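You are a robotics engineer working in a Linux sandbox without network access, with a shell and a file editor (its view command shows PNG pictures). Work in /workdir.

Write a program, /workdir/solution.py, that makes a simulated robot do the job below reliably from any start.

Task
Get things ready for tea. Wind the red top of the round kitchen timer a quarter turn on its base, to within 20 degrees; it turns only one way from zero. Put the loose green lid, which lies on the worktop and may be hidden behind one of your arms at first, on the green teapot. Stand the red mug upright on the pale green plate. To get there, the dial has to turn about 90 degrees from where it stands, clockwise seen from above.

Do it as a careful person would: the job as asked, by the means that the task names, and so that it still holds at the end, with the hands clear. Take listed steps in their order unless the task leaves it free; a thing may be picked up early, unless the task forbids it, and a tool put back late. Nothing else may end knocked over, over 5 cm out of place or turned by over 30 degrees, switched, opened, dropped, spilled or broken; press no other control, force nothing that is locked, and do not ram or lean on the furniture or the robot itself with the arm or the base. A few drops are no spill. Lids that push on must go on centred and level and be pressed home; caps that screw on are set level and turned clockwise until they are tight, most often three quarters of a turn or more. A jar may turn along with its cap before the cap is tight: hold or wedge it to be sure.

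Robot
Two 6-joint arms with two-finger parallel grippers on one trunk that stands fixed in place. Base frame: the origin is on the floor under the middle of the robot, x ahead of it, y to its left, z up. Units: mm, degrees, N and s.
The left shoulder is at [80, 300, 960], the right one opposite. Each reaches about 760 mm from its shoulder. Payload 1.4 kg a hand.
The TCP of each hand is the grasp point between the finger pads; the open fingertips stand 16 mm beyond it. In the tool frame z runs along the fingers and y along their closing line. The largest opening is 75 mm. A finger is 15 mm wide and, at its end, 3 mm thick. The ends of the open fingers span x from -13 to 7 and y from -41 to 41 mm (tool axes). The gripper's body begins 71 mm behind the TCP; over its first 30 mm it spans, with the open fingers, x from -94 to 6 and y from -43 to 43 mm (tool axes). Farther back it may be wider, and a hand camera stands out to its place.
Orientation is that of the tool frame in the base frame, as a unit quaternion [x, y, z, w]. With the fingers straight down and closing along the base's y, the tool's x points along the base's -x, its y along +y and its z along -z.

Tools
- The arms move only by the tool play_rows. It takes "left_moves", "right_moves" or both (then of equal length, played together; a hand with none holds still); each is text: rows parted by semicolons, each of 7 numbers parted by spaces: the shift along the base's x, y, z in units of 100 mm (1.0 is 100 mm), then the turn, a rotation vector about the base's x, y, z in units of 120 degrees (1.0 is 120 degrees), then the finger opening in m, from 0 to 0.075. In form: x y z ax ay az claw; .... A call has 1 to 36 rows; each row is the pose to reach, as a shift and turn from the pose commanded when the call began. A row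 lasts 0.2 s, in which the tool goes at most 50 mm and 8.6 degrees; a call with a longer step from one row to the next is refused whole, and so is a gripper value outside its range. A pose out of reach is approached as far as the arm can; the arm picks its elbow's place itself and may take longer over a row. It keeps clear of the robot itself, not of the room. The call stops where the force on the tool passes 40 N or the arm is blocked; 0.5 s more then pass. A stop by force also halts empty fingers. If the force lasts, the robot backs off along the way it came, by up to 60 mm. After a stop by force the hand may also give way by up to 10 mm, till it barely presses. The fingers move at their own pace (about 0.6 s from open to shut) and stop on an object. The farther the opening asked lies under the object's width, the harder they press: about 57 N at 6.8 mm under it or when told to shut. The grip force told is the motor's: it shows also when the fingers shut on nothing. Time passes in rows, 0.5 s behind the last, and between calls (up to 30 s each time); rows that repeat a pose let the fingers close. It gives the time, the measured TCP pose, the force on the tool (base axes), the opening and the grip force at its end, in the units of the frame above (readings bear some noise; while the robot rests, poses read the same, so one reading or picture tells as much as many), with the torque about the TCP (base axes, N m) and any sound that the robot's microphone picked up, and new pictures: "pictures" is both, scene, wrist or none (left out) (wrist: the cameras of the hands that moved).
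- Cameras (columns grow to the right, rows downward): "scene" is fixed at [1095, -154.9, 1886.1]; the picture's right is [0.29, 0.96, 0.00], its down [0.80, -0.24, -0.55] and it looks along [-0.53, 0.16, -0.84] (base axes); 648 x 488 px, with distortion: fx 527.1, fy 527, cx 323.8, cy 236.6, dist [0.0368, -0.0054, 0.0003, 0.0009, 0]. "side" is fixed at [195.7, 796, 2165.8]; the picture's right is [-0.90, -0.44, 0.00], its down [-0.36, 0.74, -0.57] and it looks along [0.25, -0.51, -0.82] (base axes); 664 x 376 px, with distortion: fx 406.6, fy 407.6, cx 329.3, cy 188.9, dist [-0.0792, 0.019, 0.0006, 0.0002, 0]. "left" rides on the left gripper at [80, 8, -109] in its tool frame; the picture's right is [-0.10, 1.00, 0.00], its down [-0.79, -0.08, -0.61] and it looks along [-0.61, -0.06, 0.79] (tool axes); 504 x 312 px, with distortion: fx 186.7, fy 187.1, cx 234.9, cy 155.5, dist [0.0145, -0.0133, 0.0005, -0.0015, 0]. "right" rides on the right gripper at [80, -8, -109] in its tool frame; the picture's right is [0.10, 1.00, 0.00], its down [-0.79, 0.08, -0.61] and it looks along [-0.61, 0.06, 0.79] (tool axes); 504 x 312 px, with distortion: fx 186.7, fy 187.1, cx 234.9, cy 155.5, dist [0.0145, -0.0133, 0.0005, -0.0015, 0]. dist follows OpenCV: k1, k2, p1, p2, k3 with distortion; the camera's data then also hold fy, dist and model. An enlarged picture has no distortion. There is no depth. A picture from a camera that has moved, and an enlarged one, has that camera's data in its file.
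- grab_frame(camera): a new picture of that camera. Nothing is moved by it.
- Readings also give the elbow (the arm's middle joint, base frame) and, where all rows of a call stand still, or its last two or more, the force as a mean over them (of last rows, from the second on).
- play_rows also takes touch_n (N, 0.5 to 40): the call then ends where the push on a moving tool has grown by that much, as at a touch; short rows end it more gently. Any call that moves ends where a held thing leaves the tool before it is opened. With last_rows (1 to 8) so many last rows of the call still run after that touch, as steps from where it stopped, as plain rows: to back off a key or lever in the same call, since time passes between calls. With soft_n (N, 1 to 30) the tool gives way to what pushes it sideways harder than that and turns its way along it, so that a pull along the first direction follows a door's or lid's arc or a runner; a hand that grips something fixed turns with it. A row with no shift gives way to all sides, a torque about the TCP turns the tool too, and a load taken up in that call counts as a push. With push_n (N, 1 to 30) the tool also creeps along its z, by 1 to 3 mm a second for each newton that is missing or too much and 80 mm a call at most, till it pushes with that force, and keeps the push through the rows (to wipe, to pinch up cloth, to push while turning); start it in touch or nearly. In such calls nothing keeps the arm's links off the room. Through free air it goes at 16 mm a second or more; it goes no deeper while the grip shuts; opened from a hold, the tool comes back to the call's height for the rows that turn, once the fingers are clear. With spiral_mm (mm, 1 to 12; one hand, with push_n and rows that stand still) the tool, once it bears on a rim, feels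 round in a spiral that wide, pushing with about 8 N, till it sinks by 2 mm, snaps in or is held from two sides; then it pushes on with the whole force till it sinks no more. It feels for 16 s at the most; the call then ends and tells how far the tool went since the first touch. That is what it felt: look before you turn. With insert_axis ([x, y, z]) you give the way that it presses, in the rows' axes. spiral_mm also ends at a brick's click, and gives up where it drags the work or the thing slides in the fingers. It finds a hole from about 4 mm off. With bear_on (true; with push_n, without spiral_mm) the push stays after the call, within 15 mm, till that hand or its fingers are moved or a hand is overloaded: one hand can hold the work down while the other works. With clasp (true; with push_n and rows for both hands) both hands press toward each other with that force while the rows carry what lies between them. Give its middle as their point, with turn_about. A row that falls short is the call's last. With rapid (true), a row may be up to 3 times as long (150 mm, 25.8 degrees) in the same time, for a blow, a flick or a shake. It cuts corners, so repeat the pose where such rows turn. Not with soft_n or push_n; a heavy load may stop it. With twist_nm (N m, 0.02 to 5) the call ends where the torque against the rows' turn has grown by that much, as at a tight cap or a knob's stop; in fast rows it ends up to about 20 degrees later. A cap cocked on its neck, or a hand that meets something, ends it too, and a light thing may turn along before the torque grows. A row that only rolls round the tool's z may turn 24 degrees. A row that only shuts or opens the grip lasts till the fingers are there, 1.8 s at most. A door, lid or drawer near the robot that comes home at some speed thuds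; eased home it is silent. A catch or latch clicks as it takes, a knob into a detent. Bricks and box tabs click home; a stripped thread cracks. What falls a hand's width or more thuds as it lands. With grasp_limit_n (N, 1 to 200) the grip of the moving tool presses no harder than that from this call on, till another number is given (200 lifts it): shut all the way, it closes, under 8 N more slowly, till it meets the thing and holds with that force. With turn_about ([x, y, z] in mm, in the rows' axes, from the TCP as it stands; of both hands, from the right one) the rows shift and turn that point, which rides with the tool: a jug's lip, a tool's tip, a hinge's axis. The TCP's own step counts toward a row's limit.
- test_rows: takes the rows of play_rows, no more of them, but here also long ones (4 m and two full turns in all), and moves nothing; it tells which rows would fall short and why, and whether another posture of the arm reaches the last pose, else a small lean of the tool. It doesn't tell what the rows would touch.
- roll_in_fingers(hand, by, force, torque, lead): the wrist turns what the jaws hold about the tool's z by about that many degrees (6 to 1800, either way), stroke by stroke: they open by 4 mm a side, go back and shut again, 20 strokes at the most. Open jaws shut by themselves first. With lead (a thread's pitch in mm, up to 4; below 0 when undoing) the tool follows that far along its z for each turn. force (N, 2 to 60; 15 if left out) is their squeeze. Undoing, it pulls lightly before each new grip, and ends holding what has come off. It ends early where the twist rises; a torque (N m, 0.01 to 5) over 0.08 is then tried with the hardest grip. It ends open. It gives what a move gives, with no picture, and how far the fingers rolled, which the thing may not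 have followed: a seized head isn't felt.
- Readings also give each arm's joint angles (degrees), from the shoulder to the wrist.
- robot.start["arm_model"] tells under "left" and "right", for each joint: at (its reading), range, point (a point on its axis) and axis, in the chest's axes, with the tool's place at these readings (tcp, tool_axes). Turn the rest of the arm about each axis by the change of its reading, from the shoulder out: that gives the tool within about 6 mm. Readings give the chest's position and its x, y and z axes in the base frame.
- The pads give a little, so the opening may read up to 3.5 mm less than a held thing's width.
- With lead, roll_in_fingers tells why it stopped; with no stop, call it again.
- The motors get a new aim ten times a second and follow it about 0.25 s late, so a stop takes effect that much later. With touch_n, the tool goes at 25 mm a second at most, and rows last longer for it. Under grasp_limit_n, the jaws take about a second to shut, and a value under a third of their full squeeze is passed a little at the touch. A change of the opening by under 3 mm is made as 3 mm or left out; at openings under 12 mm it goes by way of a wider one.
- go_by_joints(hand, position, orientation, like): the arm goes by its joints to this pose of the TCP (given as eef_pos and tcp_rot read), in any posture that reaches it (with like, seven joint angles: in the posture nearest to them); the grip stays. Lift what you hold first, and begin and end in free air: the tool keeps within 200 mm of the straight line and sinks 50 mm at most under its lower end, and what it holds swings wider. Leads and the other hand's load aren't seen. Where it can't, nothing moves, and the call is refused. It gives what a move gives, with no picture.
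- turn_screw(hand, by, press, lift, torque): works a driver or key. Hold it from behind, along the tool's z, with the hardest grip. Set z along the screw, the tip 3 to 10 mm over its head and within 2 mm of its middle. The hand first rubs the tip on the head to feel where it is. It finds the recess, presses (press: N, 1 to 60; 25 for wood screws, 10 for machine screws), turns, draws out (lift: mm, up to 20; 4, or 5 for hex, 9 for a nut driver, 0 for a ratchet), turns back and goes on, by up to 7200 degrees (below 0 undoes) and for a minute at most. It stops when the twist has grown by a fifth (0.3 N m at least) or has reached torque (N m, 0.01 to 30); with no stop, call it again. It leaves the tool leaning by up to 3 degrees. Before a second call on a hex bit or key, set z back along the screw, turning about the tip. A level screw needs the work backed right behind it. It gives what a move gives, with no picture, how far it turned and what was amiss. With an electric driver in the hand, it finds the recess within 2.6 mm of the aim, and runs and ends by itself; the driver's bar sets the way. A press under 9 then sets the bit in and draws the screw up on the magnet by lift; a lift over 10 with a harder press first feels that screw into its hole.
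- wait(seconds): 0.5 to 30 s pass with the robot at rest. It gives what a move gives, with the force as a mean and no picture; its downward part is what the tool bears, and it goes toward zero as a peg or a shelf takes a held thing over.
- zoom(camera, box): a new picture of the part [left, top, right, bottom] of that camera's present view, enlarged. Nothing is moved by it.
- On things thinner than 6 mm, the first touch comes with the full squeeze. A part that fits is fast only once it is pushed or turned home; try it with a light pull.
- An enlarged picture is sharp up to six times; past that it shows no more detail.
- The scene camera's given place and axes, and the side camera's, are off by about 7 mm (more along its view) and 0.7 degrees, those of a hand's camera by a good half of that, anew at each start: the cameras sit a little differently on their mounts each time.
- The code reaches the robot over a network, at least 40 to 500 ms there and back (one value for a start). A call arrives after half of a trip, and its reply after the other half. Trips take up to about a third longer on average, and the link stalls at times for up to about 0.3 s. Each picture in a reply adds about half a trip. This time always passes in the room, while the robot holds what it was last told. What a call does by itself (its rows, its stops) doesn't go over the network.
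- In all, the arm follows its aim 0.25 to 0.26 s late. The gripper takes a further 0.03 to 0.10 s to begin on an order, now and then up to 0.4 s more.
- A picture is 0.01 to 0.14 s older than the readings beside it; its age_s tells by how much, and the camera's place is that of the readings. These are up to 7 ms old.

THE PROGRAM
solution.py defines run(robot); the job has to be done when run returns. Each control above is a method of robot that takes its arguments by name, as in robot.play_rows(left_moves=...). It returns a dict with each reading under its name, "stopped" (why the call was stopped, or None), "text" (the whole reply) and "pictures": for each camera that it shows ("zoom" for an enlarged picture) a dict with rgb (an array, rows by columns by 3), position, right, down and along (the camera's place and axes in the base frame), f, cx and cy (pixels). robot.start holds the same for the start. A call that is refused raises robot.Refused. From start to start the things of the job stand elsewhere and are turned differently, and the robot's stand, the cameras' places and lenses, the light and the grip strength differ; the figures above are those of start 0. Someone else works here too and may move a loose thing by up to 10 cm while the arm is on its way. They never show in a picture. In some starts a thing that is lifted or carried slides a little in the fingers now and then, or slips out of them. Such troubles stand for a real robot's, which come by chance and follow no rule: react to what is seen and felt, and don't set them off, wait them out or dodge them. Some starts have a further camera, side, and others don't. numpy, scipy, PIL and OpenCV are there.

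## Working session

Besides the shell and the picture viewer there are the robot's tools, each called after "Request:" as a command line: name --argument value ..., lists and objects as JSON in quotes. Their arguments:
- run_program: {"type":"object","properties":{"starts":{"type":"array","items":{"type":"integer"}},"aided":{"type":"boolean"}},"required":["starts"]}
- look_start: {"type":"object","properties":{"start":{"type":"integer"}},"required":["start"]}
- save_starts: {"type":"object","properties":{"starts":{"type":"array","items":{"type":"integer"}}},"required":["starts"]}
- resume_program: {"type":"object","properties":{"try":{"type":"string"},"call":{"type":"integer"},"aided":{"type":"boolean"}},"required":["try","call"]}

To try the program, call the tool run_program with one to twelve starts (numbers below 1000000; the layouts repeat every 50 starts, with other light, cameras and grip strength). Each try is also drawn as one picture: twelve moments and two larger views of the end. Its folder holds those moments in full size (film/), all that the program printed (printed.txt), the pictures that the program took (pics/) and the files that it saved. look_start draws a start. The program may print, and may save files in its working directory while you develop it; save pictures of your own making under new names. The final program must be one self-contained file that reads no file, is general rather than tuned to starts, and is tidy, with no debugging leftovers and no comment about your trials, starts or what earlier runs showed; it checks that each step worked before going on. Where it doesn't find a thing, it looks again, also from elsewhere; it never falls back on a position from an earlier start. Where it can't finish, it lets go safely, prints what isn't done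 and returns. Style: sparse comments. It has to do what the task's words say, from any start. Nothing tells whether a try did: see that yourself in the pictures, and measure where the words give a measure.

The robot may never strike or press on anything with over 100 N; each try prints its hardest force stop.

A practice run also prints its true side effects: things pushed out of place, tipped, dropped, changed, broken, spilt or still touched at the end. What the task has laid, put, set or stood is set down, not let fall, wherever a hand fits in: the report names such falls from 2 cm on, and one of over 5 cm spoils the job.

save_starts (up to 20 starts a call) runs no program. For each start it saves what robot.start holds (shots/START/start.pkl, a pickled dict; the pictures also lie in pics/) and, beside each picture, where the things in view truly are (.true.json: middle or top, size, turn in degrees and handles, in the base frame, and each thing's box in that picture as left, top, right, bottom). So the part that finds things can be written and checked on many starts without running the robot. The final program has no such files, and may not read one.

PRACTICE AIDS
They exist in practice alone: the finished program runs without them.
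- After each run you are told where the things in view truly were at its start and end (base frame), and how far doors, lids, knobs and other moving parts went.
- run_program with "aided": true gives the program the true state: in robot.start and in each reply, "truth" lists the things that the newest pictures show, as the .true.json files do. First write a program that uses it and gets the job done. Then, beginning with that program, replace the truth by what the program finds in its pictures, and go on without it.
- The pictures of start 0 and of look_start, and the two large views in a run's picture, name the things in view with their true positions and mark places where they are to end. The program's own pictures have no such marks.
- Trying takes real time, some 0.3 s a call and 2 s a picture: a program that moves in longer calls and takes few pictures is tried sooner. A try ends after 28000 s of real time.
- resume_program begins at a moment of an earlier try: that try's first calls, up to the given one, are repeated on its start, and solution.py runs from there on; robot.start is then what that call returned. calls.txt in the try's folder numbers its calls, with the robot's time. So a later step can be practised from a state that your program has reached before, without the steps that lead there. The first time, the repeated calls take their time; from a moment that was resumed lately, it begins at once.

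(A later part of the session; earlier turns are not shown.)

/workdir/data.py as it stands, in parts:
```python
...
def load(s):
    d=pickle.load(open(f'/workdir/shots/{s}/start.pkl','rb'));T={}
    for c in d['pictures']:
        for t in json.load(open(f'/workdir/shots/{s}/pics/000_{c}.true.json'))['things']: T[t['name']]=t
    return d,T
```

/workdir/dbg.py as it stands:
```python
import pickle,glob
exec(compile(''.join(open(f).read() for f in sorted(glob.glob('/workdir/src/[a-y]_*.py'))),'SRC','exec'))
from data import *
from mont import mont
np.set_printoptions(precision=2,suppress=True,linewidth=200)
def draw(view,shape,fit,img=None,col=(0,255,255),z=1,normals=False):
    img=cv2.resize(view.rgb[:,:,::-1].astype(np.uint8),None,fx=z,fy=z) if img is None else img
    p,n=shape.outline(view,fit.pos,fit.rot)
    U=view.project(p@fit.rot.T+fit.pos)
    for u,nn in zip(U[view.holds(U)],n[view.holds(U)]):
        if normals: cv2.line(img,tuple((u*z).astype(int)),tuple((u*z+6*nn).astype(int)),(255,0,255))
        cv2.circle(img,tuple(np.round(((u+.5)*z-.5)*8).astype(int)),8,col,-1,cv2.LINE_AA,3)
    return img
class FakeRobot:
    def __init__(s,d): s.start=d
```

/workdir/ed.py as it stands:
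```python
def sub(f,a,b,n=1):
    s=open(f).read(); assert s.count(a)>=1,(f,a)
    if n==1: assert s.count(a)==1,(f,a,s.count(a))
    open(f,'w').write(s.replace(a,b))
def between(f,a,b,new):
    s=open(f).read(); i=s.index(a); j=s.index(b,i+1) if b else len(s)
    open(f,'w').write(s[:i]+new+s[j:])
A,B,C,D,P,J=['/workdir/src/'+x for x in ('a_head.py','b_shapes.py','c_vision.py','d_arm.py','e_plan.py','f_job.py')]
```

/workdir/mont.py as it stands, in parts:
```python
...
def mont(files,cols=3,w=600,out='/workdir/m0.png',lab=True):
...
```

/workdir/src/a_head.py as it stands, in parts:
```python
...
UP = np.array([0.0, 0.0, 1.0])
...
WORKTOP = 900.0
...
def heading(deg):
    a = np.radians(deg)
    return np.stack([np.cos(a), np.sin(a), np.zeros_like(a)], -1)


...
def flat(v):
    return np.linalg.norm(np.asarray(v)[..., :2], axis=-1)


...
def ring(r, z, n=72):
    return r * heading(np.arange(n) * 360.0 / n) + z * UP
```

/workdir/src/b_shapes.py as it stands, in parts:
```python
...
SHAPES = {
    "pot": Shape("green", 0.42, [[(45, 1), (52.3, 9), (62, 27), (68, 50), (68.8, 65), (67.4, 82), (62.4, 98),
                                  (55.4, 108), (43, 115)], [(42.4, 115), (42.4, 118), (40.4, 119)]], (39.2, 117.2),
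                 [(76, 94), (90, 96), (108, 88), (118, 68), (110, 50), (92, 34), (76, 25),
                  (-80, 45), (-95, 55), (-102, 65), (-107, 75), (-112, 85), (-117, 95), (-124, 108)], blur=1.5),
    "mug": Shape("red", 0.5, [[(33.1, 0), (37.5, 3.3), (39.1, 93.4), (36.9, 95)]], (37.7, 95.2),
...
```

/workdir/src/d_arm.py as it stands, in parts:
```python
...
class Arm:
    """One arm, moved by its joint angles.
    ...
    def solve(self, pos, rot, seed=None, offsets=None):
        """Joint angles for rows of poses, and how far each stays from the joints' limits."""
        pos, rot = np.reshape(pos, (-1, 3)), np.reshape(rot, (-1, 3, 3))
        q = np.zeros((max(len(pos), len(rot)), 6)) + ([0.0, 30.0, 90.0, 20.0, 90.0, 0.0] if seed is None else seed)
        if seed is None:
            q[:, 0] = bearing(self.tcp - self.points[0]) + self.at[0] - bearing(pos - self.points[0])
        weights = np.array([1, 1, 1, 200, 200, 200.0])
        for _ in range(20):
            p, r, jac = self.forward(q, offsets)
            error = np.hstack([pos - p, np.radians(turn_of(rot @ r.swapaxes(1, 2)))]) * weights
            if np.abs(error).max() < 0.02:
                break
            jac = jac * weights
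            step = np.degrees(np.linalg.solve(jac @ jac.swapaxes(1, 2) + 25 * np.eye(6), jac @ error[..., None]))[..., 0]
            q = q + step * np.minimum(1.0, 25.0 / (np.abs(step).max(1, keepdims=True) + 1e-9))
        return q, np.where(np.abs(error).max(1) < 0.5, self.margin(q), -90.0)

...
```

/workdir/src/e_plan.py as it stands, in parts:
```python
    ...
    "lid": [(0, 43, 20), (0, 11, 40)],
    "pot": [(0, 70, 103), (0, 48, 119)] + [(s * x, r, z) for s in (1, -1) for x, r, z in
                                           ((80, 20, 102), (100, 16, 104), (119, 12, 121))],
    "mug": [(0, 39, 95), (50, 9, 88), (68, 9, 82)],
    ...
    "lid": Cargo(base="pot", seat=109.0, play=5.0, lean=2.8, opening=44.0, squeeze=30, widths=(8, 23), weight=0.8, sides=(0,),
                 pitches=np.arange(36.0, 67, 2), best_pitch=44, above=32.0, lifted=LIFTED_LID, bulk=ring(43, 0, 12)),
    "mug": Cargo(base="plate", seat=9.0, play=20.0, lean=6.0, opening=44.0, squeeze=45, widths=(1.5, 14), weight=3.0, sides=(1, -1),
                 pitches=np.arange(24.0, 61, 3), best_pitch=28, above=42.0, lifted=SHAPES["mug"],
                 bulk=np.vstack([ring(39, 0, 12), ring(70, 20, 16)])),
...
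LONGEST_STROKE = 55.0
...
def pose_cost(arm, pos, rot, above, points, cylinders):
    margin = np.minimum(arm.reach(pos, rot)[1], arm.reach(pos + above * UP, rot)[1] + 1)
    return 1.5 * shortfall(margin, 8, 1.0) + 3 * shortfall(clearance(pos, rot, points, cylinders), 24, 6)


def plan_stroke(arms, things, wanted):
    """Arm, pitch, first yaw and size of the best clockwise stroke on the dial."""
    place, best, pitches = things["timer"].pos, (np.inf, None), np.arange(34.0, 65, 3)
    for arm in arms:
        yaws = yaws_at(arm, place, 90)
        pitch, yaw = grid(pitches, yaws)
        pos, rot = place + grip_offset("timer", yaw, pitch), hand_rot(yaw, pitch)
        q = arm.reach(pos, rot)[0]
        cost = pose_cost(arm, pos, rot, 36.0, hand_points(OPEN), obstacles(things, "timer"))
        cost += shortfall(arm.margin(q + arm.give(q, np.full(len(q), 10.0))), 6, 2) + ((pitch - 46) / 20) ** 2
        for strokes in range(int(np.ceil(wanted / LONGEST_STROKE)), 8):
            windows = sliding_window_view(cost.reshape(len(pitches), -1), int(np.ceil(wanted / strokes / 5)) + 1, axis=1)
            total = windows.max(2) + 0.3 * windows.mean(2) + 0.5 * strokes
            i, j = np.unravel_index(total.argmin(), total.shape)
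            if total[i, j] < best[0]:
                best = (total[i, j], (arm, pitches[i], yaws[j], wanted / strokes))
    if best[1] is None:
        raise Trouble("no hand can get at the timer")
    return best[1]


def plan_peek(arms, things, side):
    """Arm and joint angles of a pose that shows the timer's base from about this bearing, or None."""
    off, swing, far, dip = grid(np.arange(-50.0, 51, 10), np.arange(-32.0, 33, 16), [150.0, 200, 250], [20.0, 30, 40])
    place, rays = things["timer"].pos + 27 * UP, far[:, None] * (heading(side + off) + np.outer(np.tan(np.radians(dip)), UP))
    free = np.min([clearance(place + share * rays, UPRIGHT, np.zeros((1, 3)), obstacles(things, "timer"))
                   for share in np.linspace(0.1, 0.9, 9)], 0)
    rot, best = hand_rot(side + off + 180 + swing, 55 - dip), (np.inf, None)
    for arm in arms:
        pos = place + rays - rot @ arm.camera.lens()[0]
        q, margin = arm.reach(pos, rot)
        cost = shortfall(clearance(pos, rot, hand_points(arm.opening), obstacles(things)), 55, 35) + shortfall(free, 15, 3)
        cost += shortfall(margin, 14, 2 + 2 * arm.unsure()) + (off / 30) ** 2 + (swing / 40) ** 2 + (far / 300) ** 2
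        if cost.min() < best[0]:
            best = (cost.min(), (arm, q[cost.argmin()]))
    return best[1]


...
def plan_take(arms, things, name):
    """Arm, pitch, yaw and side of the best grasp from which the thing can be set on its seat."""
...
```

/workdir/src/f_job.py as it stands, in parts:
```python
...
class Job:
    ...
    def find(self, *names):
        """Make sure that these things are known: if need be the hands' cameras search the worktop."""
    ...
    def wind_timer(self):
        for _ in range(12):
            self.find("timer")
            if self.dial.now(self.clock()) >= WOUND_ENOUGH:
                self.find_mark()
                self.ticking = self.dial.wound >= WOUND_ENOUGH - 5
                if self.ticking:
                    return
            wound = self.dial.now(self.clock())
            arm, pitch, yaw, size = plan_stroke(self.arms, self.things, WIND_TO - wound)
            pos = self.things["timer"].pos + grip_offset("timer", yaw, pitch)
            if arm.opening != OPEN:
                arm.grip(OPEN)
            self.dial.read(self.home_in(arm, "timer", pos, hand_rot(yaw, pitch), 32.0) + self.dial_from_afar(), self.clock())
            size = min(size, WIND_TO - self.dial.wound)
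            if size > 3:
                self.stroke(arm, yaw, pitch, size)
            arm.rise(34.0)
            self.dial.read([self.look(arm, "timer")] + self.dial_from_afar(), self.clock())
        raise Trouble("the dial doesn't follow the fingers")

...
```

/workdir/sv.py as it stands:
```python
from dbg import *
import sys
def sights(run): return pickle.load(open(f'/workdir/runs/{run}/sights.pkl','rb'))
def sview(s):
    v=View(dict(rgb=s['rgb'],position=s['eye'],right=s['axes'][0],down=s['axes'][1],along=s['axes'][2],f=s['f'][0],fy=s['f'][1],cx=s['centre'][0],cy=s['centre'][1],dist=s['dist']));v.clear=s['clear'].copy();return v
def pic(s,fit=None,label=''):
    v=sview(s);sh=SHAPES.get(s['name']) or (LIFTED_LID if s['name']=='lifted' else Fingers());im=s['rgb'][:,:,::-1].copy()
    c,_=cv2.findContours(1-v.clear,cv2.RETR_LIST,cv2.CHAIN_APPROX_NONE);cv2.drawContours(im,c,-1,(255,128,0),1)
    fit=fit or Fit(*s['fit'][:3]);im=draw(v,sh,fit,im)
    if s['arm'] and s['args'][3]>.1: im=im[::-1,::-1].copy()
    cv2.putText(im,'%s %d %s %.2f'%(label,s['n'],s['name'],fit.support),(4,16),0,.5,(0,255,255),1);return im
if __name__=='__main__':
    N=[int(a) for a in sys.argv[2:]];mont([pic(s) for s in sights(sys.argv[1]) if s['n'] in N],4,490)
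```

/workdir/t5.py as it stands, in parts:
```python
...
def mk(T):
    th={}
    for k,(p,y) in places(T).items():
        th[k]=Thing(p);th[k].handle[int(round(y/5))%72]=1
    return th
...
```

```bash
cd /workdir; for s in 27 7 15 36 16 29; do echo == $s; grep -E 'DIAL|SITS|RECOVER|plan_|TRUTH|!!' runs/027_start$s/trace.txt | cut -c1-150; done
```

```text
== 27
 18  13.2 plan_stroke ['left', 46.0, 38.5, 51.5]
 36  35.7 DIAL 0 zero 249 unchecked 0 marks [0.6 0.8 0.8] | true 0.0 base -20.0
      TRUTH moved mug [666.0, 135.0, 947.0] [640.0, 48.0, 947.0] 99.0 0
 44  49.8 DIAL 51 zero 198 unchecked 51 marks [0.] | true 49.5 base -21.0
 44  49.8 plan_stroke ['left', 46.0, 38.5, 52.0]
 47  56.0 RECOVER Outdated things keep moving
 47  56.0 plan_stroke ['left', 46.0, 38.5, 52.6]
 61  75.9 DIAL 48 zero 201 unchecked 0 marks [0.7 0.7 0.7] | true 46.9 base -21.0
      TRUTH moved kitchen timer [562.0, 135.0, 917.0] [564.0, 134.0, 917.0] -25.0 0
 69  90.5 DIAL 98 zero 151 unchecked 52 marks [0.] | true 94.3 base -25.0
 71  94.5 DIAL 99 zero 150 unchecked 52 marks [0.] | true 93.9 base -25.0
 75 101.2 DIAL 94 zero 150 unchecked 0 marks [0.8] | true 93.2 base -25.0
 75 101.2 plan_take ['right', 54.0, -8.6, 0.0]
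 94 135.8 plan_put [13.5]
109 157.4 SITS lid True | true [2.9 0.9 0.5] 0
109 157.4 plan_take ['left', 57.0, -33.4, -1.0]
      TRUTH moved mug [640.0, 48.0, 947.0] [641.0, 46.0, 948.0] 97.0 0
127 190.1 plan_put [16.1]
142 218.4 SITS mug True | true [15.6  0.8 -2.5] 0
== 7
 12   6.8 plan_stroke ['left', 58.0, 30.7, 17.2]
 26  35.1 DIAL 0 zero 187 unchecked 0 marks [1.  0.9 0.9] | true 0.0 base -84.0
      TRUTH moved kitchen timer [629.0, 95.0, 917.0] [628.0, 97.0, 917.0] -85.0 0
 32  45.6 DIAL 17 zero 169 unchecked 0 marks [0.9 0. ] | true 15.9 base -85.0
 41  61.2 DIAL 15 zero 171 unchecked 0 marks [0.9 0.8] | true 14.3 base -85.0
      TRUTH moved kitchen timer [628.0, 97.0, 917.0] [627.0, 99.0, 917.0] -86.0 0
 47  71.3 DIAL 30 zero 154 unchecked 0 marks [0.9 0. ] | true 28.9 base -87.0
 47  71.3 plan_stroke ['left', 58.0, 30.7, 18.2]
 59  92.4 DIAL 27 zero 156 unchecked 0 marks [0.9 0.8 0.8] | true 26.8 base -87.0
 65 102.3 DIAL 45 zero 139 unchecked 0 marks [0.9 0. ] | true 43.6 base -88.0
 65 102.3 plan_stroke ['left', 58.0, 30.7, 19.3]
 76 122.8 DIAL 43 zero 140 unchecked 0 marks [1.  0.8] | true 41.5 base -88.0
      TRUTH moved kitchen timer [628.0, 99.0, 917.0] [627.0, 101.0, 917.0] -88.0 0
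 82 133.1 DIAL 60 zero 123 unchecked 0 marks [0.9 0. ] | true 59.5 base -88.0
 82 133.1 plan_stroke ['left', 55.0, 25.7, 14.3]
 90 144.8 DIAL 58 zero 124 unchecked 0 marks [0.9 0.9] | true 58.3 base -88.0
 96 154.1 DIAL 73 zero 110 unchecked 0 marks [1. 0.] | true 71.5 base -89.0
 96 154.1 plan_stroke ['left', 55.0, 25.7, 15.0]
104 165.7 DIAL 71 zero 111 unchecked 0 marks [0.9 0.9] | true 70.4 base -89.0
110 175.1 DIAL 85 zero 97 unchecked 0 marks [0.9 0. ] | true 84.5 base -89.0
110 175.1 plan_stroke ['left', 58.0, 30.7, 18.0]
118 187.5 DIAL 83 zero 98 unchecked 0 marks [0.9 0.9] | true 83.2 base -89.0
124 197.5 DIAL 101 zero 81 unchecked 0 marks [0.9 0. ] | true 99.8 base -90.0
124 197.5 plan_take ['right', 48.0, -9.3, 0.0]
139 219.0 plan_put [12.0]
155 243.6 SITS lid True | true [2.1 0.9 0.5] 0
155 243.6 plan_take ['left', 36.0, -15.0, 1.0]
      TRUTH moved mug [570.0, 200.0, 947.0] [569.0, 201.0, 948.0] 180.0 1
168 272.9 plan_put [9.0]
183 304.5 SITS mug True | true [-0.6  3.7 -2.5] 0
== 15
 12   8.5 plan_stroke ['left', 55.0, 15.3, 34.3]
 18  22.8 RECOVER Outdated the timer is hard to reach
 18  22.8 plan_stroke ['right', 58.0, 51.6, 34.3]
 34  56.2 DIAL 0 zero 211 unchecked 0 marks [0.9 0.8 0.8] | true 0.0 base -57.0
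 40  70.0 DIAL 33 zero 179 unchecked 0 marks [0.8 0. ] | true 33.1 base -57.0
 40  70.0 plan_stroke ['right', 58.0, 51.6, 35.0]
 52  91.8 DIAL 31 zero 180 unchecked 0 marks [0.8 0.8 0.8] | true 30.9 base -57.0
 58 105.7 DIAL 64 zero 149 unchecked 0 marks [0.8 0. ] | true 64.0 base -58.0
 58 105.7 plan_stroke ['right', 58.0, 51.6, 39.0]
 70 127.7 DIAL 62 zero 150 unchecked 0 marks [0.8 0.8 0.8] | true 61.8 base -58.0
      TRUTH moved kitchen timer [629.0, 33.0, 917.0] [631.0, 34.0, 917.0] -59.0 0
 76 142.8 DIAL 101 zero 112 unchecked 0 marks [0.8 0.5] | true 98.7 base -59.0
 76 142.8 plan_take ['right', 46.0, -9.1, 0.0]
 89 168.4 plan_put [13.9]
104 196.8 SITS lid True | true [2.5 1.4 0.5] 0
104 196.8 plan_take ['left', 33.0, -16.0, -1.0]
117 226.8 plan_put [7.8]
131 261.8 SITS mug True | true [ 0.4 -1.4 -2.5] 0
== 36
 12   7.2 plan_stroke ['right', 58.0, 61.3, 51.5]
 22  24.0 DIAL 0 zero 287 unchecked 0 marks [0.5 0.6 0. ] | true 0.0 base 18.0
 28  36.8 DIAL 52 zero 235 unchecked 51 marks [0. 0.] | true 50.9 base 18.0
 28  36.8 plan_stroke ['right', 55.0, 56.3, 51.0]
 39  55.0 DIAL 51 zero 237 unchecked 0 marks [0.5 0.5 0.5 0. ] | true 49.1 base 18.0
 45  68.1 DIAL 99 zero 189 unchecked 51 marks [0. 0.] | true 98.0 base 18.0
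 47  74.5 DIAL 99 zero 189 unchecked 51 marks [0.] | true 97.4 base 18.0
 50  78.8 RECOVER Trouble the timer isn't where it was
 55  86.1 DIAL 97 zero 191 unchecked 51 marks [0.] | true 96.2 base 18.0
 60  92.6 RECOVER Outdated the timer keeps moving
 63 100.2 DIAL 96 zero 192 unchecked 51 marks [0.] | true 94.8 base 18.0
 66 104.7 RECOVER Trouble the timer isn't where it was
 71 112.1 DIAL 95 zero 193 unchecked 51 marks [0.] | true 93.6 base 18.0
 76 118.5 RECOVER Outdated the timer keeps moving
 79 126.1 DIAL 93 zero 195 unchecked 51 marks [0.] | true 92.2 base 18.0
 82 130.6 RECOVER Trouble the timer isn't where it was
 85 135.5 plan_stroke ['left', 46.0, -11.1, 11.0]
 94 151.7 DIAL 90 zero 198 unchecked 51 marks [0. 0. 0.] | true 89.6 base 18.0
100 162.8 DIAL 100 zero 188 unchecked 61 marks [0.  0.1] | true 99.3 base 17.0
102 170.2 DIAL 100 zero 188 unchecked 61 marks [0.] | true 98.6 base 17.0
104 174.5 DIAL 98 zero 189 unchecked 0 marks [0.6] | true 98.2 base 17.0
104 174.5 plan_take ['right', 52.0, -7.2, 0.0]
115 196.0 plan_put [6.8]
131 228.4 SITS lid True | true [0.4 1.5 0.5] 0
131 228.4 plan_take ['left', 48.0, -28.8, -1.0]
150 277.4 plan_put [16.4]
163 300.0 SITS mug True | true [ 2.7 -1.4 -2.5] 0
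== 16
 12   5.5 plan_stroke ['left', 46.0, 0.4, 51.5]
 25  26.1 DIAL 0 zero 227 unchecked 0 marks [0.8 0.8 0.7] | true 0.0 base -41.0
 33  39.6 DIAL 50 zero 177 unchecked 51 marks [0. 0.] | true 50.3 base -42.0
 33  39.6 plan_stroke ['left', 46.0, 0.4, 53.0]
 43  51.9 DIAL 50 zero 179 unchecked 0 marks [0.6 0.6] | true 49.1 base -42.0
 49  64.3 DIAL 102 zero 127 unchecked 53 marks [0. 0.] | true 98.5 base -44.0
 51  69.1 DIAL 102 zero 127 unchecked 53 marks [0.] | true 98.1 base -44.0
      TRUTH moved teapot [448.0, -243.0, 959.0] [468.0, -337.0, 959.0] -69.0 0
 55  74.7 DIAL 100 zero 129 unchecked 53 marks [0.] | true 97.5 base -44.0
 58  82.0 DIAL 99 zero 130 unchecked 53 marks [0.] | true 96.8 base -44.0
 58  82.0 plan_take ['right', 44.0, -24.9, 0.0]
 64  90.5 RECOVER Outdated things keep moving
 65  93.1 plan_take ['right', 54.0, 35.1, 0.0]
 71 101.0 RECOVER Outdated the lid keeps moving
 71 101.0 RECOVER Trouble no hand can take the lid to its place
 74 105.6 RECOVER Trouble no hand can take the lid to its place
 77 107.8 RECOVER Trouble no hand can take the lid to its place
 81 110.1 plan_take ['left', 27.0, -18.8, 1.0]
      TRUTH moved mug [495.0, 155.0, 947.0] [494.0, 156.0, 949.0] -104.0 2
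 96 130.4 plan_put [9.1]
112 152.2 SITS mug True | true [ 0.7  3.7 -2.5] 0
== 29
 12   6.6 plan_stroke ['left', 52.0, 9.9, 51.5]
 17  14.6 RECOVER Outdated the timer is hard to reach
 17  14.6 plan_stroke ['left', 58.0, 9.9, 51.5]
 27  31.2 DIAL 0 zero 306 unchecked 0 marks [0.  0.  1.1] | true 0.0 base 35.0
      TRUTH moved kitchen timer [654.0, 57.0, 917.0] [652.0, 58.0, 917.0] 36.0 0
 33  43.1 DIAL 51 zero 255 unchecked 0 marks [0.  0.9] | true 50.7 base 36.0
 33  43.1 plan_stroke ['left', 58.0, 9.9, 52.0]
 41  53.8 DIAL 50 zero 256 unchecked 0 marks [0.  0.  1.1] | true 49.6 base 36.0
 47  65.6 DIAL 99 zero 206 unchecked 0 marks [0.  0.9] | true 99.5 base 35.0
 47  65.6 plan_take ['right', 44.0, -5.9, 0.0]
 61  85.0 plan_put [18.0]
 73 101.8 SITS lid True | true [0.  1.7 0.5] 0
 73 101.8 plan_take ['left', 36.0, -13.1, 1.0]
 87 127.9 plan_put [33.6]
106 165.6 SITS mug True | true [ 0.3  3.5 -2.5] 0
```

```bash
cd /workdir && sed -n '/^ 47 /,/^ 60 /p' runs/027_start36/trace.txt | cut -c1-170; sed -n '/^ 51 /,/^ 72 /p' runs/027_start16/trace.txt | cut -c1-170; python - <<'EOF'
from sv import *
mont([pic(s) for s in sights('027_start36') if s['n'] in (49,50,57,58,59,60,104)]+[pic(s) for s in sights('027_start16') if s['n'] in (53,55,58,68,69,71)],4,490)
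EOF
```

```text
 47  74.5   see timer far off [-0.2  2.1  5.1] tilt [-0.  0.] sup 0.97 score 0.99 
 47  74.5 DIAL 99 zero 189 unchecked 51 marks [0.] | true 97.4 base 18.0
 48  78.8   play r 14 by [ 203.7  245.8 -142.5] err [ 0.4 -1.3  4.6] q [ 23.  35.  61.  57.  62. -40.] F [-6.1 -2.6 -3.6]  
 49  78.8   see timer wrist off [-1.1 -2.7 -3.4] tilt [0.8 0.1] sup 0.60 score 0.22 
 50  78.8   see timer wrist off [-26.2 -18.9   9.3] tilt [-1.1 -0.5] sup 0.38 score 0.66 WIDE
 50  78.8 RECOVER Trouble the timer isn't where it was
 51  83.5   play r 14 by [-203.4 -243.8  136.8] err [-1.3  0.8  0.4] q [ -5. -43. 114.  50.  84.   2.] F [-0.2 -0.4  0.8]  
 53  83.5   see timer far off [2.2 4.4 3.7] tilt [-0.  0.] sup 0.96 score 1.00 
 53  83.5 confirm scene timer [605.  30. 900.] (array([-2.7,  4.8,  0. ]), np.float64(0.0), np.float64(0.0)) | true [608.  28. 900.] yaw 18.0 tilt 0
 54  86.1   play r 3 by [ 1.3 -0.8 -0.4] err [ 0.4 -0.5 -0.2] q [ -5. -42. 114.  50.  85.   2.] F [2.1 1.3 2.8]  
 55  86.1   see timer far off [2.2 1.8 4.5] tilt [-0.  0.] sup 0.96 score 1.00 
 55  86.1 DIAL 97 zero 191 unchecked 51 marks [0.] | true 96.2 base 18.0
 56  90.4   play r 14 by [ 200.   245.6 -141.2] err [-0.5 -2.4  2.6] q [ 23.  34.  63.  56.  62. -40.] F [-5.5 -2.4 -3. ]  
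 57  90.4   see timer wrist off [ 1.2 -3.4 -3.3] tilt [0.6 0.1] sup 0.52 score 0.19 
 58  90.4   see timer wrist off [-32.  -50.5  11.4] tilt [-3.5 -3.7] sup 0.76 score 0.68 WIDE
 60  92.6   see timer wrist off [-1.2  0.1  1. ] tilt [-2.4 -3. ] sup 0.61 score 0.71 
 51  69.1   see timer far off [ 4.8 18.1 24. ] tilt [-0.  0.] sup 0.96 score 1.00 
 51  69.1 DIAL 102 zero 127 unchecked 53 marks [0.] | true 98.1 base -44.0
      TRUTH moved teapot [448.0, -243.0, 959.0] [468.0, -337.0, 959.0] -69.0 0
 52  73.2   play r 15 by [  12.3  161.6 -109.5] err [ 0.2 -0.5 -0.3] q [ 29.  -5. 103.  61.  76. -33.] F [1.5 0.6 0.9]  
 53  73.2   see timer wrist off [  0.7  19.1 -11. ] tilt [0.1 2.6] sup 0.74 score 0.70 
 55  74.7   see timer wrist off [ 0.5 -0.   0.2] tilt [0.2 2. ] sup 0.74 score 0.67 
 55  74.7 DIAL 100 zero 129 unchecked 53 marks [0.] | true 97.5 base -44.0
 56  78.6   play r 13 by [  -6.2 -143.6  101.4] err [-0.7  0.2  1.5] q [  7. -38. 113.  51.  95.   4.] F [ 0.5 -0.3  1.5]  
 57  82.0   play l 14 by [  20.2 -333.  -142.7] err [ 0.6 -1.1 -1.1] q [ 56.   6. 100.  37. 109.  27.] F [ 0.  -0.3  0.1]  
 58  82.0   see timer wrist off [-3.6 -4.1 -5. ] tilt [ 0.  -0.5] sup 1.00 score 1.00 
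 58  82.0 DIAL 99 zero 130 unchecked 53 marks [0.] | true 96.8 base -44.0
 58  82.0 plan_take ['right', 44.0, -24.9, 0.0]
 59  83.8   grip 44.0 -> 44.1 0.1
 60  87.3   play l 14 by [-24.3 331.9 138.3] err [ 0.7  0.2 -0.2] q [ -6. -44. 115.  48.  84.  -6.] F [-0.3 -2.7  1.7]  
 61  90.5   play r 12 by [ 139.3 -176.5 -124.5] err [ 0.4 -0.4  1.9] q [-22.   3. 107.  27.  91.   2.] F [-0.3  0.   0.7]  
 63  90.5   see pot far off [ 3.4 29.7 23.4] tilt [-0.  0.] sup 0.66 score 0.77 
 63  90.5 confirm scene pot [ 460.3 -381.4  900. ] (array([ -9.1, -37.6,   0.5]), np.float64(290.0), np.float64(0.32)) | true [ 469.1 -339.8  899.5] yaw -69.0 tilt 0
 64  90.5   see lid far off [-11.8  14.4   0.9] tilt [-0.  0.] sup 0.09 score 0.28 
 64  90.5 confirm scene lid [ 434.6 -370.2  900. ] None | true [ 480. -447.  900.] yaw -6.0 tilt 0
 64  90.5 RECOVER Outdated things keep moving
 65  93.1   play r 5 by [-0.  0. 40.] err [ 0.8 -0.1 -1.4] q [-22.   3.  98.  36.  91.   2.] F [-2.7  0.9 -1.9]  
 65  93.1 plan_take ['right', 54.0, 35.1, 0.0]
 66  98.8   play r 22 by [-10.9 -42.1 -51.2] err [-0.7 -1.7  0.9] q [-43.  23.  86.  57.  37. -71.] F [ 1.9 -5.8  2.3]  
 68  98.8   see lid far off [-11.7   6.3  -3.7] tilt [-0.  0.] sup 0.07 score 0.29 
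 68  98.8 confirm scene lid [ 434.6 -370.2  900. ] None | true [ 480. -447.  900.] yaw -6.0 tilt 0
 69  98.8   see lid wrist off [10.1 33.6  2.7] tilt [-0.6  0.5] sup 0.85 score 0.87 
 71 101.0   see lid wrist off [ 0.3  0.3 -0.1] tilt [-0.3  0.4] sup 0.82 score 0.88 
 71 101.0 RECOVER Outdated the lid keeps moving
 71 101.0 RECOVER Trouble no hand can take the lid to its place
 72 105.6   play r 16 by [-128.3  220.4  133.8] err [ 0.  -0.2  0. ] q [  6. -38. 113.  51.  94.   3.] F [-0.3  1.7 -3. ]  
```

View /workdir/m0.png

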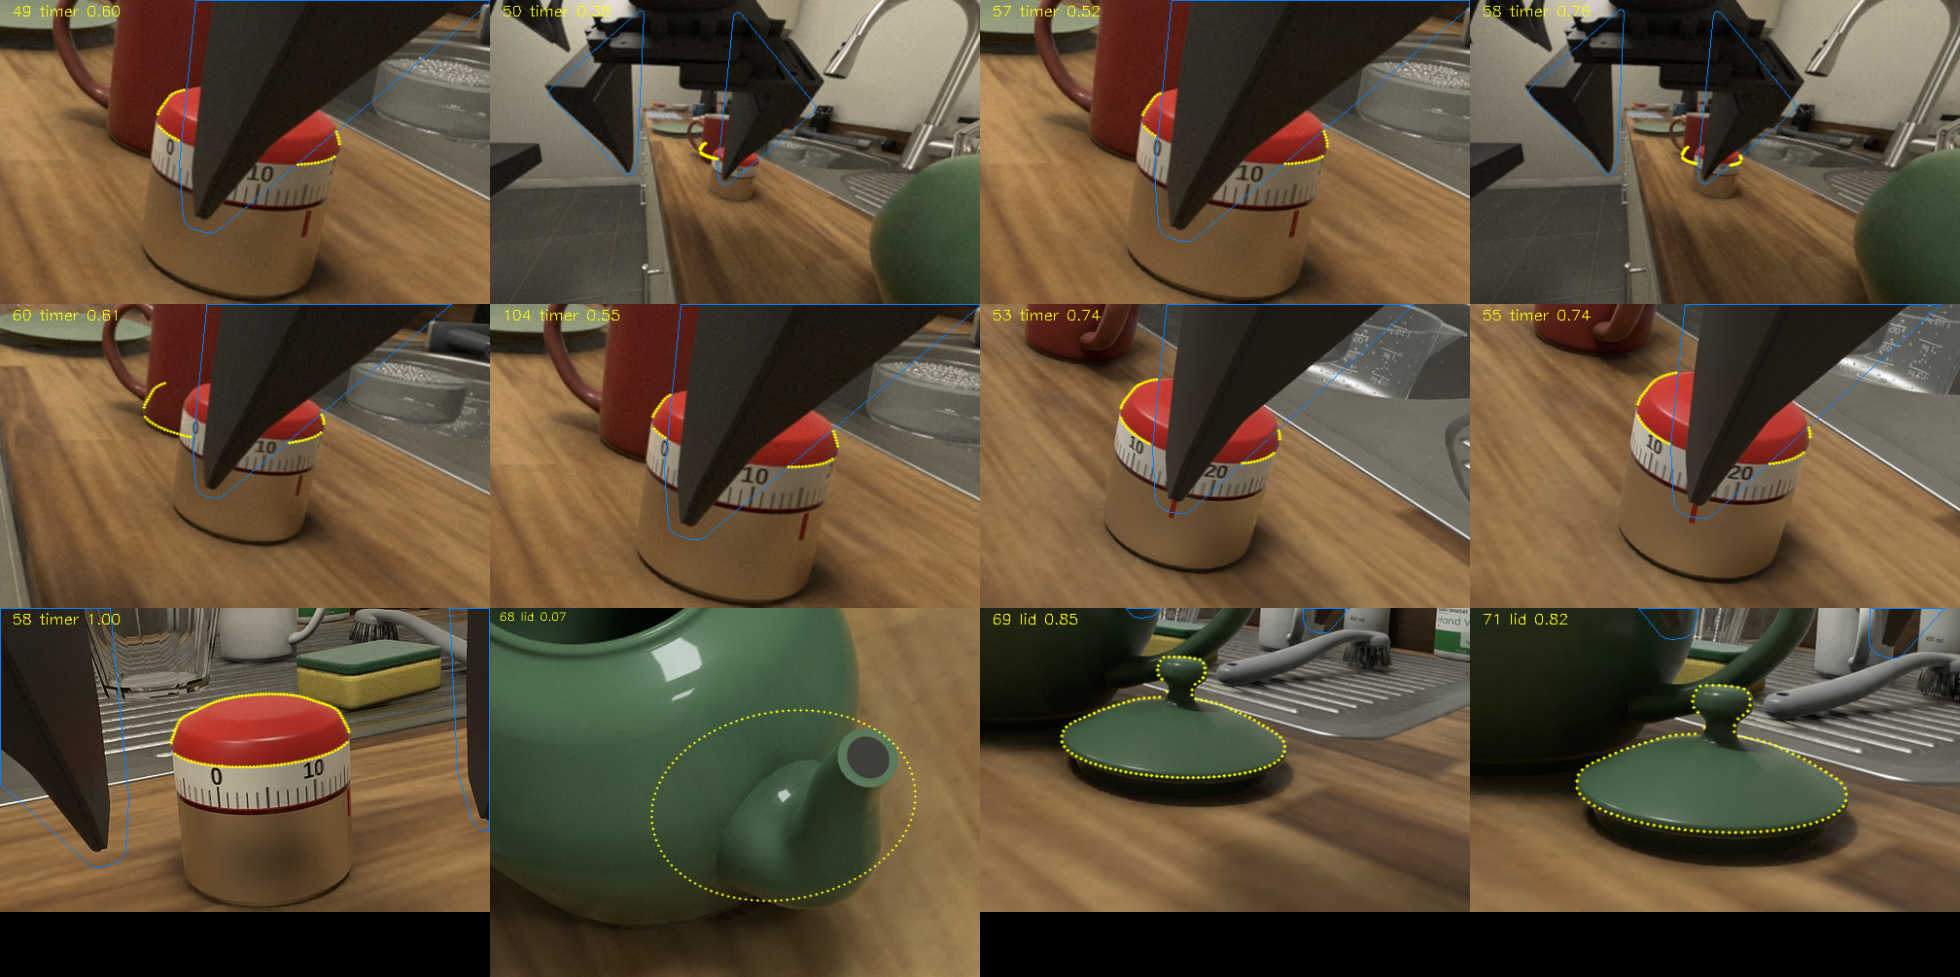

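```bash
cd /workdir && grep -h 'confirm scene' runs/027_start*/trace.txt runs/022_start*/trace.txt | awk '$2<9' | grep -v None | sed -E 's/.*scene (\w+) .*array\(\[([^]]*)\]\).*/\1 \2/' | paste - - - - - | cut -c1-200; grep -h 'TRUTH moved' runs/0{12,13,14,15,17,18,19,20,22,27}_*/trace.txt | python -c "
import sys,re,numpy as np
for l in sys.stdin:
    m=re.findall(r'\[([^]]*)\]',l);a,b=[np.array(eval(x)) for x in m]
    if np.linalg.norm(a-b)>25 and abs(a[2]-b[2])<3: print(l.split('moved')[1].split('[')[0],a[:2],(b-a)[:2],round(np.linalg.norm(a-b)))
"; cat data.py
```

```text
pot -6.5,  5.6,  0.5	mug -10.4,  12.2,   0.5	plate -12.4,  18.3,   0. 	lid -5.1,  3.1,  0. 	timer -8.3,  9.6,  0. 
pot  -8.9, -33.6,   0.5	mug  -2.8, -21.8,   0.5	plate  -1.2, -17.4,   0. 	lid -10.4, -43.2,   0. 	timer  -6.5, -27.1,   0. 
pot 12.1,  5.9,  0.5	mug 16.6, 14.2,  0.5	plate 20.2, 26.7,  0. 	lid 9.7, 2.9, 0. 	pot -8.6, 26.6,  0.5
mug -12.3,  36.1,   0.5	plate -14.,  45.,   0.	lid -5.4, 25.3,  0. 	timer -9.6, 30.6,  0. 	pot -5.3,  2.9,  0.5
mug -2. ,  5.5,  0.5	plate 2.9, 6.9, 0. 	lid -8. , -0.8,  0. 	timer -3. ,  4.8,  0. 	pot 0.4, 4. , 0.5
mug -0.5,  5.8,  0.5	plate 0.3, 7.4, 0. 	lid -0.5,  4.2,  0. 	timer 0.3, 5.2, 0. 	pot -4.4, -5.5,  0.5
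mug -5.8, -1.5,  0.5	plate -7.9, -3.9,  0. 	lid -5. , -9.6,  0. 	timer -7.2, -4.8,  0. 	pot 12.2,  5.9,  0.5
mug 16.6, 14.2,  0.5	plate 20.2, 26.7,  0. 	lid 9.8, 2.9, 0. 	pot -3.3,  4. ,  0.5	mug -0.4, -0.4,  0.5
plate -2.7, -5.8,  0. 	lid -6. ,  5.5,  0. 	timer -4.5,  0.5,  0. 	pot 4.2, 2.1, 0.5	mug  3.1, -2.4,  0.5
plate  5.1, -1.9,  0. 	lid 3.6, 4.9, 0. 	timer  4. , -0.6,  0. 		
 teapot lid  [ 663. -386.] [-67.  -2.] 67
 mug  [517. 203.] [ 17. -55.] 58
 mug  [534. 148.] [  8. -31.] 32
 mug  [580. 211.] [ 14. -59.] 61
 teapot  [ 448. -243.] [ 20. -94.] 96
 mug  [666. 135.] [-26. -87.] 91
import pickle,json,numpy as np
def uv(yaw): return np.array([np.cos(np.radians(yaw)),np.sin(np.radians(yaw)),0])
def places(T):
    o={}
    for k,n,off in [('timer','kitchen timer',0),('lid','teapot lid',0),('pot','teapot',3),('mug','mug',-19),('plate','side plate',0)]:
        if n in T:
            t=T[n];c=np.array(t['centre'])+off*uv(t['yaw']);c[2]=t['foot_top_z'][0];o[k]=(c,t['yaw'])
    return o
def load(s):
    d=pickle.load(open(f'/workdir/shots/{s}/start.pkl','rb'));T={}
    for c in d['pictures']:
        for t in json.load(open(f'/workdir/shots/{s}/pics/000_{c}.true.json'))['things']: T[t['name']]=t
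    return d,Tgrep: runs/012_*/trace.txt: No such file or directory
grep: runs/018_*/trace.txt: No such file or directory
grep: runs/019_*/trace.txt: No such file or directory
```

```bash
cd /workdir && cat > t33.py <<'EOF'
from t5 import *
import sys
def solid(name,t):
    "spheres (x,y,z,r) of the true thing"
    h=heading(t.yaw);p=t.pos;S=[]
    if name=='pot':
        for r,z in [(45,1),(52,9),(62,27),(68,50),(67,82),(55,108)]: S+=[(*(p+x),3) for x in ring(r-3,z,24)]
        for k,(r,z) in enumerate(SHAPES['pot'].handle): S.append((*(p+r*h+z*UP),7 if k<7 else 17-1.3*(k-7)))
    elif name=='mug':
        for z in range(3,96,15): S+=[(*(p+x),3) for x in ring(36,z,24)]
        S+=[(*(p+r*h+z*UP),5) for r,z in SHAPES['mug'].handle]
    elif name=='lid': S+=[(*(p+x),3) for x in np.vstack([ring(40,9,24),ring(25,17,12),ring(7,36,6)])]
    elif name=='timer':
        for z in (3,18,33,50): S+=[(*(p+x),3) for x in ring(28,z,24)]
    else: S+=[(*(p+x),3) for x in np.vstack([ring(97,17,48),ring(80,9,36),ring(60,3,24)])]
    return np.array(S)
def gap(th,name):
    a=solid(name,th[name]);b=np.vstack([solid(k,t) for k,t in th.items() if k!=name])
    return (np.linalg.norm(a[:,None,:3]-b[:,:3],axis=2)-a[:,None,3]-b[:,3]).min()
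def cases(n,seed):
    rng=np.random.default_rng(seed);out=[]
    while len(out)<n:
        s=int(rng.integers(40));name=['timer','lid','pot','mug','plate'][rng.integers(5)];mv=rng.uniform(55,100)*heading(rng.uniform(0,360))
        d,T=load(s);th=mk(T)
        if len(th)<5: continue
        p=th[name].pos;ok=True;xs=[t.pos[0] for t in th.values()]
        for sh in (.33,.66,1):
            th[name].pos=p+sh*mv; ok&=gap(th,name)>4
        if ok and min(xs)-30<th[name].pos[0]<max(xs)+30: out.append((s,name,mv))
    return out
def setup(s,name,mv):
    d,T=load(s);arms=[Arm(FakeRobot(d),h) for h in ('left','right')];th=mk(T)
    for t in th.values(): t.pos[2]=WORKTOP
    th[name].pos=th[name].pos+mv;return arms,th
if __name__=='__main__':
  for i,(s,name,mv) in enumerate(cases(int(sys.argv[2]),int(sys.argv[1]))):
    arms,th=setup(s,name,mv);bad=[]
    if name in('timer','mug','pot'):
        try: plan_stroke(arms,th,103)
        except Trouble as e: bad.append('stroke')
    for n in [['mug'],['lid']][name in('lid','pot')] if name!='timer' else ['mug']:
        try: plan_take(arms,th,n)
        except Trouble as e: bad.append(n)
        p=th[n].pos;g=[]
        for up in (0,15,30,60): th[n].pos=p+up*UP;g.append(gap(th,n))
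        th[n].pos=p
        if min(g)<4: bad.append('lift '+n)
    if bad: print(sys.argv[1],i,s,name,mv[:2],th[name].pos[:2],'gap %.0f'%gap(th,name),'dist',[int(flat(th[name].pos-a.points[0])) for a in arms],bad,flush=True)
EOF
export OMP_NUM_THREADS=1 OPENBLAS_NUM_THREADS=1; time (python t33.py 1 200 > o1.txt & python t33.py 2 200 > o2.txt; wait); cat o1.txt o2.txt
```

```text
1 3 32 lid [-29.68  85.47] [ 634.32 -312.53] gap 33 dist [839, 574] ['lift lid']
1 8 23 pot [  1.48 -77.98] [ 625.33 -202.97] gap 31 dist [756, 573] ['lid']
1 20 24 timer [-61.02  56.99] [584.98 177.99] gap 17 dist [538, 709] ['stroke']
1 29 22 lid [-50.67  55.54] [ 553.33 -287.46] gap 32 dist [766, 493] ['lift lid']
1 48 10 lid [-0.72 90.22] [ 658.28 -296.78] gap 35 dist [845, 598] ['lid']
1 75 36 timer [99.25  1.71] [710.25  29.71] gap 68 dist [704, 728] ['stroke']
1 100 1 pot [30.58 89.04] [ 520.39 -169.01] gap 7 dist [657, 478] ['stroke']
1 106 36 lid [-8.66 97.95] [ 688.34 -280.05] gap 11 dist [855, 628] ['lift lid']
1 107 24 mug [ 29.77 -82.33] [561.33 163.5 ] gap 25 dist [519, 682] ['stroke']
1 117 27 mug [60.74 37.06] [729.39 153.25] gap 101 dist [685, 808] ['mug']
1 167 20 lid [-60.13  64.57] [ 576.87 -310.43] gap 11 dist [800, 516] ['lift lid']
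1 178 13 timer [ 34.38 -74.2 ] [557.38  12.8 ] gap 17 dist [574, 587] ['stroke']
1 183 23 timer [ 63.3  -29.22] [674.3   39.78] gap 33 dist [667, 702] ['stroke']
2 5 23 pot [ 15.21 -93.88] [ 639.05 -218.88] gap 16 dist [777, 584] ['lid', 'lift lid']
2 9 23 pot [ 52.91 -62.26] [ 676.76 -187.25] gap 18 dist [786, 627] ['lift lid']
2 14 23 pot [ 48.66 -82.06] [ 672.5  -207.05] gap 8 dist [795, 619] ['lid', 'lift lid']
2 58 16 lid [28.32 50.55] [ 508.32 -396.45] gap 29 dist [828, 458] ['lift lid']
2 68 24 lid [17.28 82.73] [ 662.28 -257.27] gap 32 dist [820, 603] ['lid']
2 120 29 timer [ 10.12 -86.28] [664.12 -30.28] gap 13 dist [688, 661] ['stroke']
2 153 33 lid [-34.79  89.34] [ 596.21 -349.66] gap 25 dist [842, 538] ['lift lid']
2 161 31 mug [59.98 43.83] [734.64 228.9 ] gap 122 dist [678, 857] ['mug']
2 185 31 mug [ 54.95 -20.02] [729.61 165.05] gap 98 dist [683, 815] ['mug']
2 189 15 mug [ -7.23 -97.86] [509.07  62.17] gap 51 dist [508, 576] ['stroke']
real	2m5.966s
user	4m2.325s
sys	0m3.511s
```

```bash
cd /workdir && cat > e34.py <<'EOF'
from ed import *
sub(P,'55 - dip)','75 - dip)')
sub(P,'''    "pot": [(0, 70, 103), (0, 48, 119)] + [(s * x, r, z) for s in (1, -1) for x, r, z in
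                                           ((80, 20, 102), (100, 16, 104), (119, 12, 121))],''',
'''    "pot": [(0, 70, 98), (0, 57, 112), (0, 45, 119), (80, 11, 104), (97, 12, 104), (114, 13, 92),
            (-80, 20, 66), (-100, 17, 92), (-119, 14, 121)],''')
sub(P,'np.arange(34.0, 65, 3)','np.arange(10.0, 65, 3)')
sub(P,'pitches=np.arange(36.0, 67, 2)','pitches=np.r_[12:36:4, 36:67:2].astype(float)')
sub(P,'pitches=np.arange(24.0, 61, 3)','pitches=np.arange(15.0, 61, 3)')
sub(P,'range(int(np.ceil(wanted / LONGEST_STROKE)), 8)','range(int(np.ceil(wanted / LONGEST_STROKE)), int(wanted / 10) + 2)')
sub(P,'cylinders), 24, 6)','cylinders), 24, 4)')
sub(J,'for _ in range(12):\n            self.find("timer")','for _ in range(20):\n            self.find("timer")')
EOF
python e34.py; export OMP_NUM_THREADS=1 OPENBLAS_NUM_THREADS=1; time (python t33.py 1 200 > o1.txt & python t33.py 2 200 > o2.txt; wait); cat o1.txt o2.txt
```

```text
1 3 32 lid [-29.68  85.47] [ 634.32 -312.53] gap 33 dist [839, 574] ['lift lid']
1 8 23 pot [  1.48 -77.98] [ 625.33 -202.97] gap 31 dist [756, 573] ['lid']
1 29 22 lid [-50.67  55.54] [ 553.33 -287.46] gap 32 dist [766, 493] ['lift lid']
1 100 1 pot [30.58 89.04] [ 520.39 -169.01] gap 7 dist [657, 478] ['stroke']
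1 106 36 lid [-8.66 97.95] [ 688.34 -280.05] gap 11 dist [855, 628] ['lift lid']
1 107 24 mug [ 29.77 -82.33] [561.33 163.5 ] gap 25 dist [519, 682] ['stroke']
1 117 27 mug [60.74 37.06] [729.39 153.25] gap 101 dist [685, 808] ['mug']
1 167 20 lid [-60.13  64.57] [ 576.87 -310.43] gap 11 dist [800, 516] ['lift lid']
1 178 13 timer [ 34.38 -74.2 ] [557.38  12.8 ] gap 17 dist [574, 587] ['stroke']
2 5 23 pot [ 15.21 -93.88] [ 639.05 -218.88] gap 16 dist [777, 584] ['lid', 'lift lid']
2 9 23 pot [ 52.91 -62.26] [ 676.76 -187.25] gap 18 dist [786, 627] ['lift lid']
2 14 23 pot [ 48.66 -82.06] [ 672.5  -207.05] gap 8 dist [795, 619] ['lift lid']
2 58 16 lid [28.32 50.55] [ 508.32 -396.45] gap 29 dist [828, 458] ['lift lid']
2 68 24 lid [17.28 82.73] [ 662.28 -257.27] gap 32 dist [820, 603] ['lid']
2 120 29 timer [ 10.12 -86.28] [664.12 -30.28] gap 13 dist [688, 661] ['stroke']
2 153 33 lid [-34.79  89.34] [ 596.21 -349.66] gap 25 dist [842, 538] ['lift lid']
2 161 31 mug [59.98 43.83] [734.64 228.9 ] gap 122 dist [678, 857] ['mug']
2 185 31 mug [ 54.95 -20.02] [729.61 165.05] gap 98 dist [683, 815] ['mug']
2 189 15 mug [ -7.23 -97.86] [509.07  62.17] gap 51 dist [508, 576] ['stroke']
real	2m34.368s
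user	4m59.297s
sys	0m2.483s
```

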